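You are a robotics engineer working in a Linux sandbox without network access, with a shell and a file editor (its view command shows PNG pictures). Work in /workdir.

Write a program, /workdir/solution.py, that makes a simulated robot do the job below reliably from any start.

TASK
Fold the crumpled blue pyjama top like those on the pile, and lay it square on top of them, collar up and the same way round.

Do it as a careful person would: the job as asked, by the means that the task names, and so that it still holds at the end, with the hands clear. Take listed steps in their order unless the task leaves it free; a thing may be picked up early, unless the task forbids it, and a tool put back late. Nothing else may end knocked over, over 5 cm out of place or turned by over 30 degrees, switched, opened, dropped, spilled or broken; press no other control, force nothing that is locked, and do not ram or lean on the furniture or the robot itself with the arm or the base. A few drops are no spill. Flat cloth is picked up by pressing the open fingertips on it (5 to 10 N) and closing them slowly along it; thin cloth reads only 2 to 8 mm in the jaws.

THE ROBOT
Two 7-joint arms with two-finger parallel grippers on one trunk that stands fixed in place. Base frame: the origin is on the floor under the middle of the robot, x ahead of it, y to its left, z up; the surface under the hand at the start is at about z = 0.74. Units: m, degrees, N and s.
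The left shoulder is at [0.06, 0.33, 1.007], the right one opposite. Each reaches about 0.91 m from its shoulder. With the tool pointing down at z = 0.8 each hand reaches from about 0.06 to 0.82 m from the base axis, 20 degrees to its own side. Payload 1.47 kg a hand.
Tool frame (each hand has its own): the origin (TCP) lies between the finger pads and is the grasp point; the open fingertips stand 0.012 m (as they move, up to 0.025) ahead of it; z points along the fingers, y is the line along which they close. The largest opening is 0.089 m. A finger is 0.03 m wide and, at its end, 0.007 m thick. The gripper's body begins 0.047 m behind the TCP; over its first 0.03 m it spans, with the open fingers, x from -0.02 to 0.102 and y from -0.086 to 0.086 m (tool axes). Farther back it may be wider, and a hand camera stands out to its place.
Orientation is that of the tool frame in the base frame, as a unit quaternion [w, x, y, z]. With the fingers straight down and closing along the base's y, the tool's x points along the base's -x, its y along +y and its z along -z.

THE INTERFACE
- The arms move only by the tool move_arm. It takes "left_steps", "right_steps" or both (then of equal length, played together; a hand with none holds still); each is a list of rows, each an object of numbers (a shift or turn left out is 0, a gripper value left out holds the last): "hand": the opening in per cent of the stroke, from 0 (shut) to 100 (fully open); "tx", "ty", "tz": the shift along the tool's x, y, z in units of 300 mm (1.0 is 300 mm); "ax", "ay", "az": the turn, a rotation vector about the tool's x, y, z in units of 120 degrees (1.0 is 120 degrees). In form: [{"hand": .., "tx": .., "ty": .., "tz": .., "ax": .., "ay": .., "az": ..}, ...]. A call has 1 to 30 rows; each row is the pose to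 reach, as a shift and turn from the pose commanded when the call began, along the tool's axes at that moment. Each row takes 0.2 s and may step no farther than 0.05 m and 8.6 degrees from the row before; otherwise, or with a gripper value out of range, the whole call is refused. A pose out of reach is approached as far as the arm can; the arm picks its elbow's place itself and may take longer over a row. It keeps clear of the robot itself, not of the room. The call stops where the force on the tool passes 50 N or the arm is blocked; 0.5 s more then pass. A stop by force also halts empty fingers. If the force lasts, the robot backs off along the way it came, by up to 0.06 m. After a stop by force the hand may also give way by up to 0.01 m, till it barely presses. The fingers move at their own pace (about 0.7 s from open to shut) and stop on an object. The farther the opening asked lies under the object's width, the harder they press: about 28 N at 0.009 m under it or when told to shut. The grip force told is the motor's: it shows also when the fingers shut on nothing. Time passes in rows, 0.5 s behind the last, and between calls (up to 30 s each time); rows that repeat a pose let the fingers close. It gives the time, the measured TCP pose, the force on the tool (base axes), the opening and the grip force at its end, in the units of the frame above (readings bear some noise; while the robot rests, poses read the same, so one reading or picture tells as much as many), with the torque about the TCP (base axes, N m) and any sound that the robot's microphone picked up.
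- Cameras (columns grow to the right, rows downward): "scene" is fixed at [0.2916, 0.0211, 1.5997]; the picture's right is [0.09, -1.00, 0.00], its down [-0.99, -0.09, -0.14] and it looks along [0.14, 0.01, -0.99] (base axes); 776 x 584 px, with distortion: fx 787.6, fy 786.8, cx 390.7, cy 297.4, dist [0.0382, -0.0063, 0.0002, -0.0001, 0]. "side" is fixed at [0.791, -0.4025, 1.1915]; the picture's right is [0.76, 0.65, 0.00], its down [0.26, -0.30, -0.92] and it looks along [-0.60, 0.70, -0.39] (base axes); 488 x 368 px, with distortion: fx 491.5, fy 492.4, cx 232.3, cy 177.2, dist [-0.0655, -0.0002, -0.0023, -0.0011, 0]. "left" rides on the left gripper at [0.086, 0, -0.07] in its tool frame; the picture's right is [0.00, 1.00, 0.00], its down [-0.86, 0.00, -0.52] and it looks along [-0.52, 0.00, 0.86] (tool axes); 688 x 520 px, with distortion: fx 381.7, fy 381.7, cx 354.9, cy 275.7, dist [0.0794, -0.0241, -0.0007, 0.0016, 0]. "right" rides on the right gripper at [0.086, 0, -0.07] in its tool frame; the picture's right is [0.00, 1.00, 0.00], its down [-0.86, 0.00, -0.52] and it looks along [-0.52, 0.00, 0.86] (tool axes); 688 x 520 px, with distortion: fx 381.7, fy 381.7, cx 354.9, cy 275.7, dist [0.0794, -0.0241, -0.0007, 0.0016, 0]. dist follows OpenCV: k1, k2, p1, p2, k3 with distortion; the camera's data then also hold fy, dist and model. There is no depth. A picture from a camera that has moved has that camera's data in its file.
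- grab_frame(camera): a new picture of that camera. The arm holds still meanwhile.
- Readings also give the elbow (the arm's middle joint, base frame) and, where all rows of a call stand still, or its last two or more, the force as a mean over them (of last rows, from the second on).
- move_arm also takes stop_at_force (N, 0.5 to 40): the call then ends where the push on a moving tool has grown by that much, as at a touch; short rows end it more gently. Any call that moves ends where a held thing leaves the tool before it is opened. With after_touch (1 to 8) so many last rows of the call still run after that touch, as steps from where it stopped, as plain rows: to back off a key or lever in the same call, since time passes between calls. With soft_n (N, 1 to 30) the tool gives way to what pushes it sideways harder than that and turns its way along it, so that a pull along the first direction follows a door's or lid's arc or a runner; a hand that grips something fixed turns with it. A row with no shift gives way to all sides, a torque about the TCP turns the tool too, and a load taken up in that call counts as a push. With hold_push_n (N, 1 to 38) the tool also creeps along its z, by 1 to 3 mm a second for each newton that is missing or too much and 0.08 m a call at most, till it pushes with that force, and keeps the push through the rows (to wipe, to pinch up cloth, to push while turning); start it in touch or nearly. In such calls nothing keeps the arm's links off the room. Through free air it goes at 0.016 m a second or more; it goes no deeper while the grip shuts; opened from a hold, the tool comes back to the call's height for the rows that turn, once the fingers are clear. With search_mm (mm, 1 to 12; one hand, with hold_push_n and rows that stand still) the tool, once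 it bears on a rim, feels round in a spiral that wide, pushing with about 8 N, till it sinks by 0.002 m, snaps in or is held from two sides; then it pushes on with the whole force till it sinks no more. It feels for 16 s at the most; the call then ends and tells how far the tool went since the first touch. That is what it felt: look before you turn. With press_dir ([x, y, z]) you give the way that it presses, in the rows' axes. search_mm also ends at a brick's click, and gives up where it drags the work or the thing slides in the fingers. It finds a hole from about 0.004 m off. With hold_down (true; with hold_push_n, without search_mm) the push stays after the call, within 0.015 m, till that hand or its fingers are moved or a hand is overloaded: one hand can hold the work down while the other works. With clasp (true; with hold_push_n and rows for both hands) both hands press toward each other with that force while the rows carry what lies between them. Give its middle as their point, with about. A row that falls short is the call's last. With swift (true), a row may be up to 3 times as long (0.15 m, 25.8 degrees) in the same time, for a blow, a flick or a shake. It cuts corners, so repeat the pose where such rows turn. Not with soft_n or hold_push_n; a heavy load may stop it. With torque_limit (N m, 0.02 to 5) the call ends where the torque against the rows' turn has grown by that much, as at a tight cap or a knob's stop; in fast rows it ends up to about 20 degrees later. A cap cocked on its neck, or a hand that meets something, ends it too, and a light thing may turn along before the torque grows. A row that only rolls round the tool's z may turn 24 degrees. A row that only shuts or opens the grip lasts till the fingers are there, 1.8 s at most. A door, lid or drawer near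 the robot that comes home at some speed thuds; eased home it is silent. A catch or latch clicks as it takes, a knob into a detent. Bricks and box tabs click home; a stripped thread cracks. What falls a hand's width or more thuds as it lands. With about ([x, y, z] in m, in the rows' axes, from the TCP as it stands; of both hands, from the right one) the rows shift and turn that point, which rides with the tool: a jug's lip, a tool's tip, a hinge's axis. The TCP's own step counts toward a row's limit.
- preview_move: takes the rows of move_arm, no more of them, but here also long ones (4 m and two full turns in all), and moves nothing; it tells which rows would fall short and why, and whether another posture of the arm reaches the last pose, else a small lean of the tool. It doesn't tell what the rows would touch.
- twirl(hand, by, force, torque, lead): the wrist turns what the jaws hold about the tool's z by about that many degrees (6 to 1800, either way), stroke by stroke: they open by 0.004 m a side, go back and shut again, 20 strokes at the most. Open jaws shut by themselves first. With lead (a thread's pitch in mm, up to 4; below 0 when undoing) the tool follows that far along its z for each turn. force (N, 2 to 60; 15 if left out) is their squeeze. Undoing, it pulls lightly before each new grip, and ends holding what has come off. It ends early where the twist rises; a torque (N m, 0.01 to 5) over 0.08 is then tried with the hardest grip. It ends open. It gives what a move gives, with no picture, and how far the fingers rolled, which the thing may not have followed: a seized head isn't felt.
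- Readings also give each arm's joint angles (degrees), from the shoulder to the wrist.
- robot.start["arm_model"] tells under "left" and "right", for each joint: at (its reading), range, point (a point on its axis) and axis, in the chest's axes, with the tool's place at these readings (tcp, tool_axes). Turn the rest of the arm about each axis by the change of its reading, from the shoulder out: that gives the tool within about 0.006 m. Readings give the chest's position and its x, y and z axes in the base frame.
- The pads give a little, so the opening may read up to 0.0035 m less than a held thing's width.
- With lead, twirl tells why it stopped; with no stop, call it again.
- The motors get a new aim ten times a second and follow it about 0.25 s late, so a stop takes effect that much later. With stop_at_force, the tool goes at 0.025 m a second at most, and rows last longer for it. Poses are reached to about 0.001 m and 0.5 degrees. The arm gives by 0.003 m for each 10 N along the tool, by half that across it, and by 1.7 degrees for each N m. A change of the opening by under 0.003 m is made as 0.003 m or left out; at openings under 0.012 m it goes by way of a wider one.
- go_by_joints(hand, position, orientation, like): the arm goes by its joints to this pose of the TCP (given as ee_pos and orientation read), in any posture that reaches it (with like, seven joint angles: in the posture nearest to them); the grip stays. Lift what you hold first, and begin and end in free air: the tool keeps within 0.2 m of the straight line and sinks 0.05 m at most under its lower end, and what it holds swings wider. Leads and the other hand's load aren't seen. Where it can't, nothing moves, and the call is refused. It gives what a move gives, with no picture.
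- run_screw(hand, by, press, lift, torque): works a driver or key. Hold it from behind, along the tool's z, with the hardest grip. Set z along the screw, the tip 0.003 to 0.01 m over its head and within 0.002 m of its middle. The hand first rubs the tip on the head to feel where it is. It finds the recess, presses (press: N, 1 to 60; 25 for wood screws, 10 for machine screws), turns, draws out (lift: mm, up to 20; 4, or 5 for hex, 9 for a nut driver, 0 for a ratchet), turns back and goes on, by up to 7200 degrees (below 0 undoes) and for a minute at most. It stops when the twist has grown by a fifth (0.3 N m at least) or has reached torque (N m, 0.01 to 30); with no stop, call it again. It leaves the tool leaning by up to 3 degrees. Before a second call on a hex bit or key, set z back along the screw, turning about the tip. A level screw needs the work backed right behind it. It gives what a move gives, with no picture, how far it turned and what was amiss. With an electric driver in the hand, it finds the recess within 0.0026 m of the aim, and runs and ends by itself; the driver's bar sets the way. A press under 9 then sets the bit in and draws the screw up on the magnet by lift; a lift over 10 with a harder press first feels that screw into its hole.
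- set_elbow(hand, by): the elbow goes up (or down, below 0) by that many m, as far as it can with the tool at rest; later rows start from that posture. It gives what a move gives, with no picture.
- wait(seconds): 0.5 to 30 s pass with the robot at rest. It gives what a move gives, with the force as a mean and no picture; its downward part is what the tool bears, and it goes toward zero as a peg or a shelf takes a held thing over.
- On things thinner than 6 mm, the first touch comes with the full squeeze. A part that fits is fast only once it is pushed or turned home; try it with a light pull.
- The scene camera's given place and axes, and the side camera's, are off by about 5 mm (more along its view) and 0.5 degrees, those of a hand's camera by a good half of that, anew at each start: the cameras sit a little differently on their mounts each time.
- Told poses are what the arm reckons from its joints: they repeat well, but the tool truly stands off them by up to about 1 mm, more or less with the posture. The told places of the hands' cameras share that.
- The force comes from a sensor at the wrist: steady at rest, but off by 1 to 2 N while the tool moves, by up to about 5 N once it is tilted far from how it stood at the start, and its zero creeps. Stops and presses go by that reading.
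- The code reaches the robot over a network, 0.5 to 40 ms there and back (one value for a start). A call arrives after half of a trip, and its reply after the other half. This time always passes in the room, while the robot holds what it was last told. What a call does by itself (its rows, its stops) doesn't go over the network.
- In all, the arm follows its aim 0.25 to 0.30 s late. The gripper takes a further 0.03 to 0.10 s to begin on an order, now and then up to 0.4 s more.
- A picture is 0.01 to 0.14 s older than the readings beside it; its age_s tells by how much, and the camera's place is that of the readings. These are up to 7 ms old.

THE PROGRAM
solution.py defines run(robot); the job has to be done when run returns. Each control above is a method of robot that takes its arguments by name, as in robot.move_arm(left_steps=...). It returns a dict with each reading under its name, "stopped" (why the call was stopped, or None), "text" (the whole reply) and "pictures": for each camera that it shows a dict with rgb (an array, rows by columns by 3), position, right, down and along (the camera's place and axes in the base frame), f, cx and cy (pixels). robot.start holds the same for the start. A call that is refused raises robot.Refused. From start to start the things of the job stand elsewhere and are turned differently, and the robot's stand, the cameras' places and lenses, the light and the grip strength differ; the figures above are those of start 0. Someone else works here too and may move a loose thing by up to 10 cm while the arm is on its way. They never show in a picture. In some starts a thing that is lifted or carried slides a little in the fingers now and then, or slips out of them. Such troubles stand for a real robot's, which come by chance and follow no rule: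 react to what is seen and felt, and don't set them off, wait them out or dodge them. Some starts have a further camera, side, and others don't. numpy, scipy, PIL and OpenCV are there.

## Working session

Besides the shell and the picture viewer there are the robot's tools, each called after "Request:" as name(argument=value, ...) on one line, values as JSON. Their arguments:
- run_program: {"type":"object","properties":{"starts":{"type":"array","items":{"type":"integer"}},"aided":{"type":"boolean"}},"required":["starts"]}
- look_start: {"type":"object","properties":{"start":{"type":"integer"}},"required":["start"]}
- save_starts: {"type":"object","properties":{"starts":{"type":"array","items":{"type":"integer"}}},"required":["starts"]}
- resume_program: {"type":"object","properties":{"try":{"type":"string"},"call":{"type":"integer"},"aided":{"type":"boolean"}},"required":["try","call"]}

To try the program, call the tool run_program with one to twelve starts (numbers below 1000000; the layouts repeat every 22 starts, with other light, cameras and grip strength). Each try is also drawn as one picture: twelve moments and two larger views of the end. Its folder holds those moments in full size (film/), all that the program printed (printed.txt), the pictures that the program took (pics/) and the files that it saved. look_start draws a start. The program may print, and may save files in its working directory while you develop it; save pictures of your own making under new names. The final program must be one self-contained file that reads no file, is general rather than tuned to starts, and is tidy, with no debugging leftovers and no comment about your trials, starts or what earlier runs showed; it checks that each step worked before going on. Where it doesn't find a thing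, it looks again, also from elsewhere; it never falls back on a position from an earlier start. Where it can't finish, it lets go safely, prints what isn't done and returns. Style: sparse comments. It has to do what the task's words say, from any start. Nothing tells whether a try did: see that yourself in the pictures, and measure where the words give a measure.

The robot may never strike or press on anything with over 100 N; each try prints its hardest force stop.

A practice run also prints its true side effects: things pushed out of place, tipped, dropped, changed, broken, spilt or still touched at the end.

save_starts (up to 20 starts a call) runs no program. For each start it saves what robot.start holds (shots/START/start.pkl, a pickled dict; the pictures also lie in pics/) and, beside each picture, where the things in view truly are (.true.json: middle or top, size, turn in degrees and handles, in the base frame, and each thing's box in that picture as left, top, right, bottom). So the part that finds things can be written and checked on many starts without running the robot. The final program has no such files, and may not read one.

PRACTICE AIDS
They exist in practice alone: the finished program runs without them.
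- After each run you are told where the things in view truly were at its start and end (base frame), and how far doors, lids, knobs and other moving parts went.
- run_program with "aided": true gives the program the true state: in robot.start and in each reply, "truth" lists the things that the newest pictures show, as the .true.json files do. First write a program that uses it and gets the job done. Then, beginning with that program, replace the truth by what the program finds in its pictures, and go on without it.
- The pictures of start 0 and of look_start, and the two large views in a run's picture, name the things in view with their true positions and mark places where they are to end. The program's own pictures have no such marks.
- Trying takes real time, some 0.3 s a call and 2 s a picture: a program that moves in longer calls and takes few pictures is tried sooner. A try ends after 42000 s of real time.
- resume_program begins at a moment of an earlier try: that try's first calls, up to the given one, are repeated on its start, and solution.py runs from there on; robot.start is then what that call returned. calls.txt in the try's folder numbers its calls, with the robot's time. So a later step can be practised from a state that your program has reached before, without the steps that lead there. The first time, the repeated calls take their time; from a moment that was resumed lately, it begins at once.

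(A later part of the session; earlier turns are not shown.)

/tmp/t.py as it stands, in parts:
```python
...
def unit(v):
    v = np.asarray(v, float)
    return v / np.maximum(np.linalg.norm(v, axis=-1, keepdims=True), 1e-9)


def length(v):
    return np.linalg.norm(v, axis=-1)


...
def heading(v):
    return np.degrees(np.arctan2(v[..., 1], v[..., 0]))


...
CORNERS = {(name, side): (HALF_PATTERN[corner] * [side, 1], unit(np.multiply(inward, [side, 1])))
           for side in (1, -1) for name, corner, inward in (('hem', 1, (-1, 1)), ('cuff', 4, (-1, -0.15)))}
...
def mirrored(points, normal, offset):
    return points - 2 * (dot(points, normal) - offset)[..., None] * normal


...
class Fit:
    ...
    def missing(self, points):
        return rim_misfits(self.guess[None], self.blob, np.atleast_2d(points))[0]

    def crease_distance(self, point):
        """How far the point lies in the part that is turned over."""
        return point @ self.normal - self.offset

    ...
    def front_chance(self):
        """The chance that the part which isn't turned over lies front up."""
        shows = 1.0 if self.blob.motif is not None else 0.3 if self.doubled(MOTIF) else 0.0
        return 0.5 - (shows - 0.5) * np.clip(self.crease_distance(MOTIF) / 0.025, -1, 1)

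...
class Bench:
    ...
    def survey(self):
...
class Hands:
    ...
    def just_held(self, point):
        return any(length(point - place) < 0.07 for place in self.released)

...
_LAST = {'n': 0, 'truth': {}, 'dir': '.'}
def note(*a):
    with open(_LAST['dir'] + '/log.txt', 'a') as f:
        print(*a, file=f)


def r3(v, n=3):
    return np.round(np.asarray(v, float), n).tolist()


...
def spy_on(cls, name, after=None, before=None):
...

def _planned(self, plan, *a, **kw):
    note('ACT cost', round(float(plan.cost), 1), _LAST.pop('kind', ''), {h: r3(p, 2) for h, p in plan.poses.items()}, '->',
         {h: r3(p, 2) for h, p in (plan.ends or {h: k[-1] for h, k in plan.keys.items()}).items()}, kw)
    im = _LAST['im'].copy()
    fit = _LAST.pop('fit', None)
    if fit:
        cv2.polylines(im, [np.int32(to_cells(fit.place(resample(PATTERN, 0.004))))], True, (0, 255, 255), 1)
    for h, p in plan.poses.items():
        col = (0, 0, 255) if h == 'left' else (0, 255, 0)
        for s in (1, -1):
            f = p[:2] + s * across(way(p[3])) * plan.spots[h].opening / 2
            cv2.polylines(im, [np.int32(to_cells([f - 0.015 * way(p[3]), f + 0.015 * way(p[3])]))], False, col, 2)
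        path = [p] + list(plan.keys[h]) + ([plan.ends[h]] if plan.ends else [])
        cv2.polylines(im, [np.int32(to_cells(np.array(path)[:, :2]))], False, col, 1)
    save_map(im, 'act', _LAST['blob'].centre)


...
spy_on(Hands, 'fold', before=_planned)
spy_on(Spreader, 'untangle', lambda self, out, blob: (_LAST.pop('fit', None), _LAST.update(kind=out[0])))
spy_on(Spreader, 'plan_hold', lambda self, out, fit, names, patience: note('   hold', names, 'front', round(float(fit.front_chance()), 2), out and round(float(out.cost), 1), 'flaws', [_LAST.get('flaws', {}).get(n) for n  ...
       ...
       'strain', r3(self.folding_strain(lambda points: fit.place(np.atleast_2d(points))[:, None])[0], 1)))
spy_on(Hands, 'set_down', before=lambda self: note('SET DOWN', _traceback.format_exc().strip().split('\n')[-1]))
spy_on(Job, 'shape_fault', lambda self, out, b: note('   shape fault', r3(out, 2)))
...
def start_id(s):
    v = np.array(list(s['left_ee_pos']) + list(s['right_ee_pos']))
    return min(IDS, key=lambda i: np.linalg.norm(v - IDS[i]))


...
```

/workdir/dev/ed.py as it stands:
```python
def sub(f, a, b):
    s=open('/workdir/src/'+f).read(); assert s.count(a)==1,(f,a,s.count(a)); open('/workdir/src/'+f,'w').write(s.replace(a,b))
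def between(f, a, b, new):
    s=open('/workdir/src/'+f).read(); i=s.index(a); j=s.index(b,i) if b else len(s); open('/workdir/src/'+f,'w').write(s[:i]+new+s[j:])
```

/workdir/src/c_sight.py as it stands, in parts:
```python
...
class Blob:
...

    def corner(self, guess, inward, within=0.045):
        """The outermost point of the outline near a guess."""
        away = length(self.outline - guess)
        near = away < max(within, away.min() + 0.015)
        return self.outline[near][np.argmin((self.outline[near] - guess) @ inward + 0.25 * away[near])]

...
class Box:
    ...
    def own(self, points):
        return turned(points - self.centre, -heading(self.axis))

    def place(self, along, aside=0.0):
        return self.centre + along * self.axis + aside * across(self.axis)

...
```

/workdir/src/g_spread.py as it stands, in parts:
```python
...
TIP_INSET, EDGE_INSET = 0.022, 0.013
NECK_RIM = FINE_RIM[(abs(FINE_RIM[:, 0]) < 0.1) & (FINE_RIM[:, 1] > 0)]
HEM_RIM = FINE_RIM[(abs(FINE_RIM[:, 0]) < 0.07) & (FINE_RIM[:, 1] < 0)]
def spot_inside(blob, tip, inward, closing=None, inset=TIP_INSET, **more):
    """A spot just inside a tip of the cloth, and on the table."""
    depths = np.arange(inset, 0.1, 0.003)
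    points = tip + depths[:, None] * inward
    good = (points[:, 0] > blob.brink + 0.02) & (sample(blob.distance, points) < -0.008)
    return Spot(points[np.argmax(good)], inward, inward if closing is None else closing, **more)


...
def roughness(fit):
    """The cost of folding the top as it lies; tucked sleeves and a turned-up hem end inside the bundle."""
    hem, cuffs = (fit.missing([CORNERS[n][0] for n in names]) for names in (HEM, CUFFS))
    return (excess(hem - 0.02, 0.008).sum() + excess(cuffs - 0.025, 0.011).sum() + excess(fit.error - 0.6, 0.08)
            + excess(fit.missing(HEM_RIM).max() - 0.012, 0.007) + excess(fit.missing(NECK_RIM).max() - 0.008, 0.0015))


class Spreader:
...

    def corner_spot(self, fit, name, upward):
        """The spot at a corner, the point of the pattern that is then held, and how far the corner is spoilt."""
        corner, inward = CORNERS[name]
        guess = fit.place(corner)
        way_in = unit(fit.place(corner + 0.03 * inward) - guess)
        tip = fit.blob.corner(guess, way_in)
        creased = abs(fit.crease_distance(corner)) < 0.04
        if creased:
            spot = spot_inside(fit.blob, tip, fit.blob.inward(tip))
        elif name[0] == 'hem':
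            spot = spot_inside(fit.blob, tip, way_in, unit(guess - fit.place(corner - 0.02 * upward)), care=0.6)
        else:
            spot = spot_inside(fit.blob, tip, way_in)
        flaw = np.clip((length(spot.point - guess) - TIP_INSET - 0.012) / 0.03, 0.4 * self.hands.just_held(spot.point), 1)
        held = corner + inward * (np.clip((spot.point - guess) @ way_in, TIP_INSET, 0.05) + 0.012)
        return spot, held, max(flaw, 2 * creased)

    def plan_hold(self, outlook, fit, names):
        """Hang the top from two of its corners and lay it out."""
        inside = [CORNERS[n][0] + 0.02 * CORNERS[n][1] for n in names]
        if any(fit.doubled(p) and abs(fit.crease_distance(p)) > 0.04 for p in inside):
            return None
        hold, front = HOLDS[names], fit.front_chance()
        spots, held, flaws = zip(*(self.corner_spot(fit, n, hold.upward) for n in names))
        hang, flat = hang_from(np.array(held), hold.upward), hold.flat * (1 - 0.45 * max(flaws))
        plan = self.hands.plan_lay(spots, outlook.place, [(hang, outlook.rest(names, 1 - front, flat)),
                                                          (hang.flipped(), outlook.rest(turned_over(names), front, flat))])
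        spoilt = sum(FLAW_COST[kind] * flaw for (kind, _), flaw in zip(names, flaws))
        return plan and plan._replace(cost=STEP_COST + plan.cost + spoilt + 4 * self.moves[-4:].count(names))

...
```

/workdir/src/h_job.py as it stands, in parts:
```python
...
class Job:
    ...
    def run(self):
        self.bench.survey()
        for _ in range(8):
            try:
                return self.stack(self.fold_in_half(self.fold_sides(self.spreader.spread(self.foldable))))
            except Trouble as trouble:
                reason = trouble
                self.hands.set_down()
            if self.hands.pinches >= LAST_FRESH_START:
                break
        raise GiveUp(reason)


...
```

```bash
cd /workdir; PYTHONPATH=dev python - <<'E'
from ed import *
f='g_spread.py'
between(f,"    def corner_spot(","    def plan_hold(",'''    def corner_spot(self, fit, name, upward):
        """The spot at a corner, the point of the pattern that is then held, and how far the corner is spoilt."""
        corner, inward = CORNERS[name]
        creased = abs(fit.crease_distance(corner)) < 0.04
        tucked = name[0] == 'cuff' and not creased and fit.missing(corner)[0] > 0.025
        if tucked:
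            inward = np.array([-0.8 * name[1], -0.6])
        guess = fit.place(corner)
        way_in = unit(fit.place(corner + 0.03 * inward) - guess)
        tip = fit.blob.corner(guess, way_in, 0.08 if tucked else 0.045)
        if creased:
            spot = spot_inside(fit.blob, tip, fit.blob.inward(tip))
            return spot, corner + 0.04 * inward, 2
        if name[0] == 'hem':
            spot = spot_inside(fit.blob, tip, way_in, unit(guess - fit.place(corner - 0.02 * upward)), care=0.6)
        else:
            spot = spot_inside(fit.blob, tip, way_in)
        held = fit.own(spot.point + 0.012 * way_in)
        if fit.crease_distance(corner) > 0:
            held = mirrored(held, fit.normal, fit.offset)
        short = length(spot.point - guess) - TIP_INSET
        return spot, held, np.clip((short - 0.012) / 0.03, 0.4 * self.hands.just_held(spot.point), 1)

''')
sub('c_sight.py',"def corner(self, guess, inward, within=0.045):","def corner(self, guess, inward, within):")
sub('h_job.py',"""        self.bench.survey()
        for _ in range(8):
            try:
                return""","""        surveyed = False
        for _ in range(8):
            try:
                if not surveyed:
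                    self.bench.survey()
                    surveyed = True
                return""")
s=open('/workdir/dev/debug.py').read()
i=s.index("spy_on(Spreader, 'untangle'"); j=s.index("spy_on(Hands, 'set_down'")
s=s[:i]+'''spy_on(Spreader, 'untangle', lambda self, out, o, blob: _LAST.pop('fit', None))
spy_on(Spreader, 'next_move', lambda self, out, *a: _LAST.update(kind=out[0] if isinstance(out[0], str) else '+'.join(k + str(s) for k, s in out[0])))
spy_on(Spreader, 'plan_hold', lambda self, out, o, fit, names: note('   hold', names, 'front', round(float(fit.front_chance()), 2), out and round(float(out.cost), 1), 'flaws', [_LAST.get('flaws', {}).get(n) for n in names]))
spy_on(Job, 'foldable', lambda self, out, fit: note('READY foldable', out, 'rough', r3(roughness(fit), 1), 'corners', r3(fit.missing([c for c, _ in CORNERS.values()])), 'neck', r3(fit.missing(NECK_RIM).max()), 'hem', r3(fit.missing(HEM_RIM).max())))
'''+s[j:]
s=s.replace("_LAST.pop('kind', ''), {h: r3(p, 2) for h, p in plan.poses.items()}, '->',\n         {h: r3(p, 2) for h, p in (plan.ends or {h: k[-1] for h, k in plan.keys.items()}).items()}, kw)",
"_LAST.pop('kind', ''), short(plan.poses), '->', short(plan.ends or {h: k[-1] for h, k in plan.keys.items()}), f'on {heading(plan.onward):.0f} keys {len(next(iter(plan.keys.values())))} r{_time.time() - _T0:.0f}')")
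s=s.replace("def _planned(","def short(poses):\n    return ' '.join(f\"{h[0].upper()}({p[0]:.3f},{p[1]:.3f} {p[3]:.0f} {p[4]:.0f},{p[5]:.0f})\" for h, p in sorted(poses.items()))\n\n\ndef _planned(")
open('/workdir/dev/debug.py','w').write(s)
E
cat > dev/ab.py <<'E'


def _diagonal(self, out, fit, name, upward):
    if start_id(self.arms.robot.start) in DIAGONAL and name[0] == 'hem' and upward[1] < -0.9:
        out[0].closing = out[0].inward


DIAGONAL = (1, 9, 3)
spy_on(Spreader, 'corner_spot', _diagonal)
E
./build.sh /tmp/t.py dev/debug.py dev/ids0.py dev/x3.py dev/ab.py; sed 's/^CAP = .*/CAP = 200/' /tmp/t.py > /tmp/m.py; (FLAT=1 python dev/runmock.py /tmp/m.py 1 > /tmp/o1 2>&1 & python dev/runmock.py /tmp/m.py 9 > /tmp/o2 2>&1; wait); cat /tmp/o1 /tmp/o2 | cut -c1-300; for k in 1 9; do grep -v '^   #\|PICS\|FOUND\|truth\|^FIT\|   hold' mock/$k/log.txt | cut -c1-200; done
```

```text
The top is not folded and stacked: time
1 real 201 sim 481 awake 178 acts 23 downs 4 ikwarn 0 []
The top is not folded and stacked: a side does not stay folded
9 real 192 sim 704 awake 222 acts 40 downs 5 ikwarn 1 [(649.6, 'left', np.float64(0.042), [0.66, 0.09, 0.85], [165.0, -116.0, -40.0, 87.0, -124.0, 116.0, -29.0])]
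BOX centre [0.551, -0.065] axis 0.0 w 0.191 l 0.231 fill 0.98 spill 0.000
SURVEY edge 0.351 height 0.737 pile 0.78 {'name': 'folded green pyjama top', 'centre': [np.float64(0.551), np.float64(-0.065), 0.771], 'yaw': -90}
ACT cost 64.0 cuff1+cuff-1 L(0.503,0.532 9 0,0) R(0.503,0.098 6 0,0) -> L(0.688,0.526 8 -11,1) R(0.687,0.115 6 15,3) on -0 keys 4 r12
ACT cost 69.6 hem1+hem-1 L(0.434,0.454 46 0,0) R(0.428,0.209 121 0,0) -> L(0.839,0.271 19 17,-8) R(0.733,0.069 94 17,5) on -30 keys 4 r25
ACT cost 63.3 hem-1+cuff-1 L(0.427,0.120 105 0,0) R(0.716,0.067 164 19,-6) -> L(0.734,0.372 2 -5,3) R(0.623,0.117 61 16,-12) on -17 keys 4 r31
READY foldable True rough 25.6 corners [0.001, 0.081, 0.015, 0.003] neck 0.0 hem 0.001
FLAT at call 78
ACT cost 0.2 fold L(0.401,0.532 68 0,0) R(0.378,0.293 68 0,0) -> L(0.587,0.456 68 -37,15) R(0.467,0.256 68 -14,14) on -22 keys 6 r39
ACT cost 0.3  L(0.719,0.373 64 0,0) R(0.607,0.121 64 0,0) -> L(0.632,0.416 64 21,-11) R(0.520,0.164 64 36,-17) on 154 keys 6 r41
BOX centre [0.559, 0.355] axis 60.7 w 0.173 l 0.424 fill 1.00 spill 0.032
STRIP at call 98
SET DOWN Trouble: the sides are not folded to the width of the pile
ACT cost 24.9 ends L(0.594,0.546 -13 0,-0) R(0.526,0.158 11 0,0) -> L(0.691,0.530 -3 -9,2) R(0.691,0.070 21 8,5) on -0 keys 4 r45
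ACT cost 80.6 hem-1+cuff-1 L(0.416,0.255 104 0,0) R(0.661,0.065 20 5,2) -> L(0.802,0.372 27 9,-1) R(0.675,0.101 -57 15,-2) on -17 keys 4 r50
READY foldable True rough 2.2 corners [0.032, -0.001, 0.001, 0.002] neck 0.001 hem 0.001
FLAT at call 129
ACT cost 0.4 fold L(0.390,0.452 79 0,0) R(0.402,0.152 79 0,0) -> L(0.588,0.415 79 -36,8) R(0.497,0.134 79 -24,6) on -11 keys 6 r71
ACT cost 1.4  L(0.815,0.359 61 10,17) R(0.677,0.124 61 7,13) -> L(0.633,0.409 61 16,15) R(0.585,0.151 61 35,4) on 166 keys 6 r72
BOX centre [0.594, 0.306] axis 81.2 w 0.200 l 0.425 fill 0.94 spill 0.006
STRIP at call 150
ACT cost 5.2  L(0.618,0.101 -9 -10,2) R(0.480,0.122 21 19,7) -> L(0.651,0.313 -9 -16,-38) R(0.502,0.323 21 20,10) on 81 keys 7 r78
SET DOWN Trouble: the arms are in each other's way
BOX centre [0.593, 0.306] axis 81.9 w 0.198 l 0.425 fill 0.94 spill 0.007
ACT cost 5.2  L(0.618,0.101 -8 -10,1) R(0.480,0.121 22 19,7) -> L(0.648,0.314 -8 -16,-38) R(0.500,0.323 22 22,9) on 82 keys 7 r81
BOX centre [0.584, 0.298] axis 112.0 w 0.338 l 0.263 fill 0.82 spill 0.045
BUNDLE at call 165
BOX centre [0.551, -0.065] axis 0.0 w 0.191 l 0.231 fill 0.98 spill 0.000
   shape fault 6.64
SET DOWN Trouble: the top does not lie neatly on the pile
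ACT cost 0.9 strip L(0.807,0.243 -63 9,-18) -> L(0.436,0.081 -63 30,18) on -120 keys 4 r95
ACT cost 25.0 ends L(0.580,0.475 -11 0,-0) R(0.449,0.098 -5 0,0) -> L(0.691,0.530 8 -9,2) R(0.691,0.070 15 8,5) on -0 keys 4 r99
ACT cost 84.4 cuff1+cuff-1 L(0.410,0.418 50 0,0) R(0.627,0.124 -1 5,-0) -> L(0.692,0.526 13 -9,2) R(0.688,0.119 -38 17,2) on -0 keys 4 r104
ACT cost 67.8 hem1+hem-1 L(0.405,0.498 31 0,0) R(0.390,0.281 121 0,0) -> L(0.865,0.255 -5 24,-6) R(0.736,0.102 85 24,5) on -30 keys 4 r114
ACT cost 78.3 cuff1+cuff-1 L(0.607,0.449 7 0,0) R(0.445,0.097 127 0,0) -> L(0.543,0.490 6 20,-13) R(0.386,0.160 126 26,-15) on 150 keys 4 r121
ACT cost 52.4 hem1+hem-1 L(0.786,0.331 -69 4,-9) R(0.672,0.075 21 5,2) -> L(0.804,0.304 -75 8,-7) R(0.675,0.076 15 2,9) on -30 keys 4 r129
ACT cost 61.3 hem-1+cuff-1 L(0.440,0.191 128 0,0) R(0.657,0.099 157 14,-6) -> L(0.714,0.324 44 -10,4) R(0.648,0.114 73 20,-12) on -17 keys 4 r137
READY foldable True rough 68.3 corners [0.037, 0.094, 0.02, 0.018] neck 0.009 hem 0.014
ACT cost 56.4 hem-1+cuff-1 L(0.374,0.342 63 0,0) R(0.397,0.109 94 0,0) -> L(0.819,0.309 39 12,-2) R(0.749,0.098 70 33,-2) on -17 keys 4 r154
ACT cost 32.5 hem-1+cuff-1 L(0.379,0.338 70 0,0) R(0.478,0.052 100 0,0) -> L(0.788,0.348 25 5,-1) R(0.662,0.085 56 5,3) on -17 keys 4 r159
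READY foldable True rough 742.0 corners [0.037, 0.035, 0.004, 0.002] neck 0.048 hem 0.002
ACT cost 51.6 hem-1+cuff-1 L(0.384,0.438 55 0,0) R(0.402,0.131 86 0,0) -> L(0.800,0.351 27 7,0) R(0.676,0.081 58 9,1) on -17 keys 4 r174
ACT cost 56.6 hem-1+cuff-1 L(0.393,0.392 44 0,0) R(0.415,0.125 88 0,0) -> L(0.784,0.330 14 4,1) R(0.678,0.101 58 11,3) on -17 keys 4 r187
READY foldable True rough 11.0 corners [0.037, 0.004, 0.005, 0.007] neck 0.012 hem 0.005
FLAT at call 338
ACT cost 0.6 fold L(0.385,0.390 75 0,0) R(0.404,0.093 90 0,0) -> L(0.489,0.385 75 -40,0) R(0.501,0.092 90 -25,0) on -0 keys 6 r201
SET DOWN GiveUp: time
END 480.5999999999876 {'name': 'blue pyjama top', 'centre': [0.553532509323214, 0.2702872394624125, 0.7431855859894726], 'own_corners': [[0.655, 0.117, 0.742], [0.389, 0.074, 0.742], [0.425, 0.389, 0.
BOX centre [0.602, -0.665] axis 0.0 w 0.191 l 0.228 fill 0.98 spill 0.000
SURVEY edge 0.403 height 0.737 pile 0.78 {'name': 'folded green pyjama top', 'centre': [np.float64(0.601), np.float64(-0.665), 0.771], 'yaw': -90}
ACT cost 1.4 strip R(0.826,-0.190 -29 17,-10) -> R(0.509,0.216 -29 20,-13) on 110 keys 4 r6
ACT cost 27.6 ends L(0.535,0.188 10 0,0) R(0.696,-0.188 30 0,0) -> L(0.716,0.166 -3 -5,-3) R(0.796,-0.287 17 7,-0) on 10 keys 4 r12
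ACT cost 85.3 cuff1+cuff-1 L(0.675,0.176 -13 0,-0) R(0.486,-0.216 -33 0,0) -> L(0.740,0.061 14 6,-2) R(0.745,-0.346 -7 -4,-0) on -0 keys 4 r19
ACT cost 64.4 hem1+hem-1 L(0.457,-0.011 31 0,0) R(0.482,-0.256 -44 0,0) -> L(0.728,0.023 51 7,-3) R(0.826,-0.185 -24 16,6) on 30 keys 4 r26
ACT cost 51.8 hem1+cuff1 L(0.714,0.027 10 5,1) R(0.455,-0.128 54 0,0) -> L(0.698,0.100 81 -5,2) R(0.754,-0.180 125 1,-0) on 17 keys 4 r32
ACT cost 51.7 hem1+cuff1 L(0.440,0.068 -87 0,0) R(0.452,-0.246 -57 0,0) -> L(0.775,0.124 -82 9,-1) R(0.815,-0.177 -51 14,2) on 7 keys 4 r37
ACT cost 32.6 hem1+cuff1 L(0.511,0.123 -96 0,-0) R(0.443,-0.178 -65 0,0) -> L(0.700,0.101 -59 -7,-4) R(0.821,-0.171 -28 16,3) on 17 keys 4 r48
READY foldable True rough 4.5 corners [0.003, 0.004, 0.037, 0.002] neck 0.005 hem 0.003
FLAT at call 115
ACT cost 0.7 fold L(0.439,0.059 -83 0,0) R(0.434,-0.241 82 0,0) -> L(0.535,0.071 -83 -40,-5) R(0.583,-0.226 82 -35,-4) on 7 keys 6 r58
ACT cost 0.5  L(0.514,-0.275 -67 4,-9) -> L(0.609,-0.258 -67 18,-16) on 8 keys 6 r59
ACT cost 3.5  L(0.709,0.065 -78 0,-0) R(0.839,-0.174 -18 24,-8) -> L(0.614,0.045 -78 28,7) R(0.654,-0.216 -18 23,-8) on -168 keys 6 r60
ACT cost 0.9  L(0.722,0.033 -70 2,-5) R(0.750,-0.238 80 0,0) -> L(0.626,0.020 -70 26,-0) R(0.654,-0.242 80 20,2) on -175 keys 6 r61
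ACT cost 0.9  L(0.697,0.011 -85 1,-10) R(0.760,-0.186 80 1,5) -> L(0.601,0.003 -85 21,-8) R(0.663,-0.190 80 20,6) on -175 keys 6 r62
ACT cost 0.5  R(0.731,-0.188 80 0,0) -> R(0.634,-0.192 80 20,0) on -175 keys 6 r63
BOX centre [0.596, -0.108] axis -86.3 w 0.232 l 0.422 fill 0.83 spill 0.009
STRIP at call 178
SET DOWN Trouble: the sides are not folded to the width of the pile
ACT cost 27.6 ends L(0.633,0.087 -15 0,-0) R(0.590,-0.298 1 0,0) -> L(0.716,0.166 2 -5,-3) R(0.796,-0.287 17 7,-0) on 10 keys 4 r68
ACT cost 39.4 hem1+cuff1 L(0.495,-0.037 -60 0,0) R(0.616,-0.324 -29 0,0) -> L(0.715,0.043 -58 1,-4) R(0.839,-0.231 -28 17,5) on 17 keys 4 r74
ACT cost 40.0 hem1+cuff1 L(0.456,0.003 -87 0,0) R(0.452,-0.317 -56 0,0) -> L(0.697,0.104 -66 -7,-4) R(0.806,-0.185 -35 12,2) on 17 keys 4 r89
READY foldable True rough 11.4 corners [0.038, 0.0, 0.036, 0.042] neck 0.004 hem 0.002
FLAT at call 220
ACT cost 0.7 fold L(0.438,0.020 -91 -0,-5) R(0.425,-0.239 74 0,0) -> L(0.535,0.018 -91 -34,-5) R(0.521,-0.246 74 -40,1) on -1 keys 6 r100
ACT cost 1.1  L(0.451,0.045 -91 0,-0) R(0.439,-0.153 -76 -1,5) -> L(0.548,0.044 -91 -32,-1) R(0.536,-0.150 -76 -40,5) on -1 keys 6 r101
ACT cost 0.1  L(0.456,-0.196 -91 0,-0) -> L(0.553,-0.197 -91 0,-5) on -1 keys 6 r103
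ACT cost 1.1  L(0.712,0.044 -86 0,-5) R(0.778,-0.156 79 3,15) -> L(0.616,0.038 -86 23,-2) R(0.649,-0.160 79 17,14) on -176 keys 6 r104
ACT cost 0.5  R(0.711,-0.218 79 0,0) -> R(0.615,-0.220 79 18,-0) on -176 keys 6 r105
ACT cost 1.8  L(0.703,-0.030 -71 6,-19) R(0.692,-0.164 -71 -5,14) -> L(0.607,-0.041 -71 18,-15) R(0.596,-0.175 -71 14,15) on -176 keys 6 r107
BOX centre [0.588, -0.103] axis -71.5 w 0.217 l 0.426 fill 0.87 spill 0.042
STRIP at call 282
SET DOWN Trouble: the sides are not folded to the width of the pile
ACT cost 27.7 ends L(0.505,0.081 26 0,0) R(0.634,-0.290 14 0,0) -> L(0.716,0.166 17 -5,-3) R(0.796,-0.287 5 7,-0) on 10 keys 4 r112
ACT cost 32.1 hem-1+cuff-1 L(0.509,0.041 -70 0,0) R(0.573,-0.265 -40 0,0) -> L(0.712,0.042 -57 1,-1) R(0.838,-0.232 -27 17,5) on 17 keys 4 r134
READY foldable True rough 11.8 corners [0.037, 0.045, 0.037, 0.001] neck 0.001 hem 0.0
FLAT at call 310
ACT cost 0.8 fold L(0.461,-0.067 -81 1,-5) R(0.448,-0.257 -66 -2,5) -> L(0.557,-0.052 -81 -27,-11) R(0.590,-0.231 -66 -34,-0) on 9 keys 6 r151
ACT cost 0.4  L(0.509,-0.265 -81 2,-10) -> L(0.605,-0.250 -81 14,-17) on 9 keys 6 r152
ACT cost 3.5  L(0.719,-0.001 -77 2,-10) R(0.849,-0.228 -17 24,-8) -> L(0.625,-0.022 -77 28,-1) R(0.679,-0.269 -17 22,-8) on -167 keys 6 r153
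ACT cost 0.8  L(0.719,0.001 -77 2,-10) R(0.772,-0.287 -62 2,-4) -> L(0.625,-0.020 -77 28,-1) R(0.679,-0.313 -62 21,1) on -167 keys 6 r155
ACT cost 1.4  L(0.719,-0.061 -62 7,-13) R(0.790,-0.294 -62 7,-13) -> L(0.626,-0.086 -62 26,-8) R(0.697,-0.319 -62 23,-10) on -167 keys 6 r156
BOX centre [0.621, -0.173] axis -74.6 w 0.169 l 0.419 fill 1.05 spill 0.047
STRIP at call 361
SET DOWN Trouble: the sides are not folded to the width of the pile
ACT cost 27.7 ends L(0.533,0.002 10 0,0) R(0.694,-0.350 40 0,0) -> L(0.716,0.166 -4 -5,-3) R(0.796,-0.287 26 7,-0) on 10 keys 4 r160
ACT cost 67.9 hem1+cuff1 L(0.668,0.184 1 0,0) R(0.426,0.023 46 0,0) -> L(0.775,0.080 73 13,0) R(0.858,-0.209 118 24,3) on 7 keys 4 r167
ACT cost 28.5 hem1+cuff1 L(0.477,0.033 -89 0,0) R(0.443,-0.274 -58 0,0) -> L(0.698,0.101 -58 -7,-4) R(0.822,-0.171 -28 16,5) on 17 keys 4 r174
READY foldable True rough 4.8 corners [0.003, 0.008, 0.037, 0.001] neck 0.006 hem 0.003
FLAT at call 405
ACT cost 0.7 fold L(0.436,0.054 -82 0,0) R(0.436,-0.251 83 0,0) -> L(0.532,0.067 -82 -40,-5) R(0.584,-0.235 83 -35,-5) on 8 keys 6 r184
ACT cost 0.5  R(0.516,-0.279 -67 0,0) -> R(0.611,-0.261 -67 -31,-5) on 8 keys 6 r185
ACT cost 0.5  R(0.516,-0.281 -67 0,0) -> R(0.611,-0.263 -67 -31,-5) on 8 keys 6 r186
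ACT cost 3.5  L(0.707,0.063 -78 0,-0) R(0.840,-0.173 -18 24,-8) -> L(0.612,0.042 -78 28,7) R(0.646,-0.218 -18 22,-8) on -168 keys 6 r187
ACT cost 2.3  L(0.661,0.087 -77 3,-15) R(0.720,-0.028 -77 -6,24) -> L(0.561,0.038 -77 24,2) R(0.625,-0.075 -77 11,33) on -152 keys 6 r188
ACT cost 1.0  L(0.647,0.029 -62 9,-18) R(0.738,-0.122 -47 0,-0) -> L(0.561,-0.017 -62 19,-8) R(0.655,-0.171 -47 18,11) on -152 keys 6 r189
ACT cost 0.5  L(0.611,0.061 -62 0,-0) R(0.723,-0.125 -47 0,-0) -> L(0.526,0.015 -62 35,19) R(0.641,-0.175 -47 18,11) on -152 keys 6 r190
ACT cost 0.4  R(0.742,-0.172 -62 0,-0) -> R(0.656,-0.218 -62 18,11) on -152 keys 6 r191
SET DOWN Trouble: a side does not stay folded
SET DOWN GiveUp: a side does not stay folded
END 704.4000000000145 {'name': 'blue pyjama top', 'centre': [0.5823308715082651, -0.11384010789328386, 0.7505486747634736], 'own_corners': [[0.418, 0.069, 0.742], [0.57, 0.01, 0.742], [0.727, -0.199, 
```

```bash
cd /workdir; ls; ls src dev; wc -l src/*; cat build.sh
```

```text
build.sh
dev
mock
pics
runs
shots
solution.py
src
src_006
src_007
src_008
start0
view
dev:
ab.py
base.py
brief.py
crop.py
data.py
debug.py
e1.py
e2.py
ed.py
elbows.py
ids.py
ids0.py
kin.py
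looks.py
maps.py
mock.py
ms.py
plansim.py
prim.py
runmock.py
sheet.py
show.py
t_crease.py
t_fit.py
t_fit2.py
t_half.py
t_lay.py
t_motif.py
t_place.py
t_seg.py
tools.py
tr.py
v1.py
x1.py
x2.py
x3.py

src:
a_head.py
b_arms.py
c_sight.py
d_shirt.py
e_eyes.py
f_hands.py
g_spread.py
h_job.py
   68 src/a_head.py
  278 src/b_arms.py
  222 src/c_sight.py
  135 src/d_shirt.py
  177 src/e_eyes.py
  349 src/f_hands.py
  226 src/g_spread.py
  178 src/h_job.py
 1633 total
#!/bin/bash
# build.sh OUT [extra dev files]
out=$1; shift
cat /workdir/src/[a-z]_*.py "$@" > $out
```

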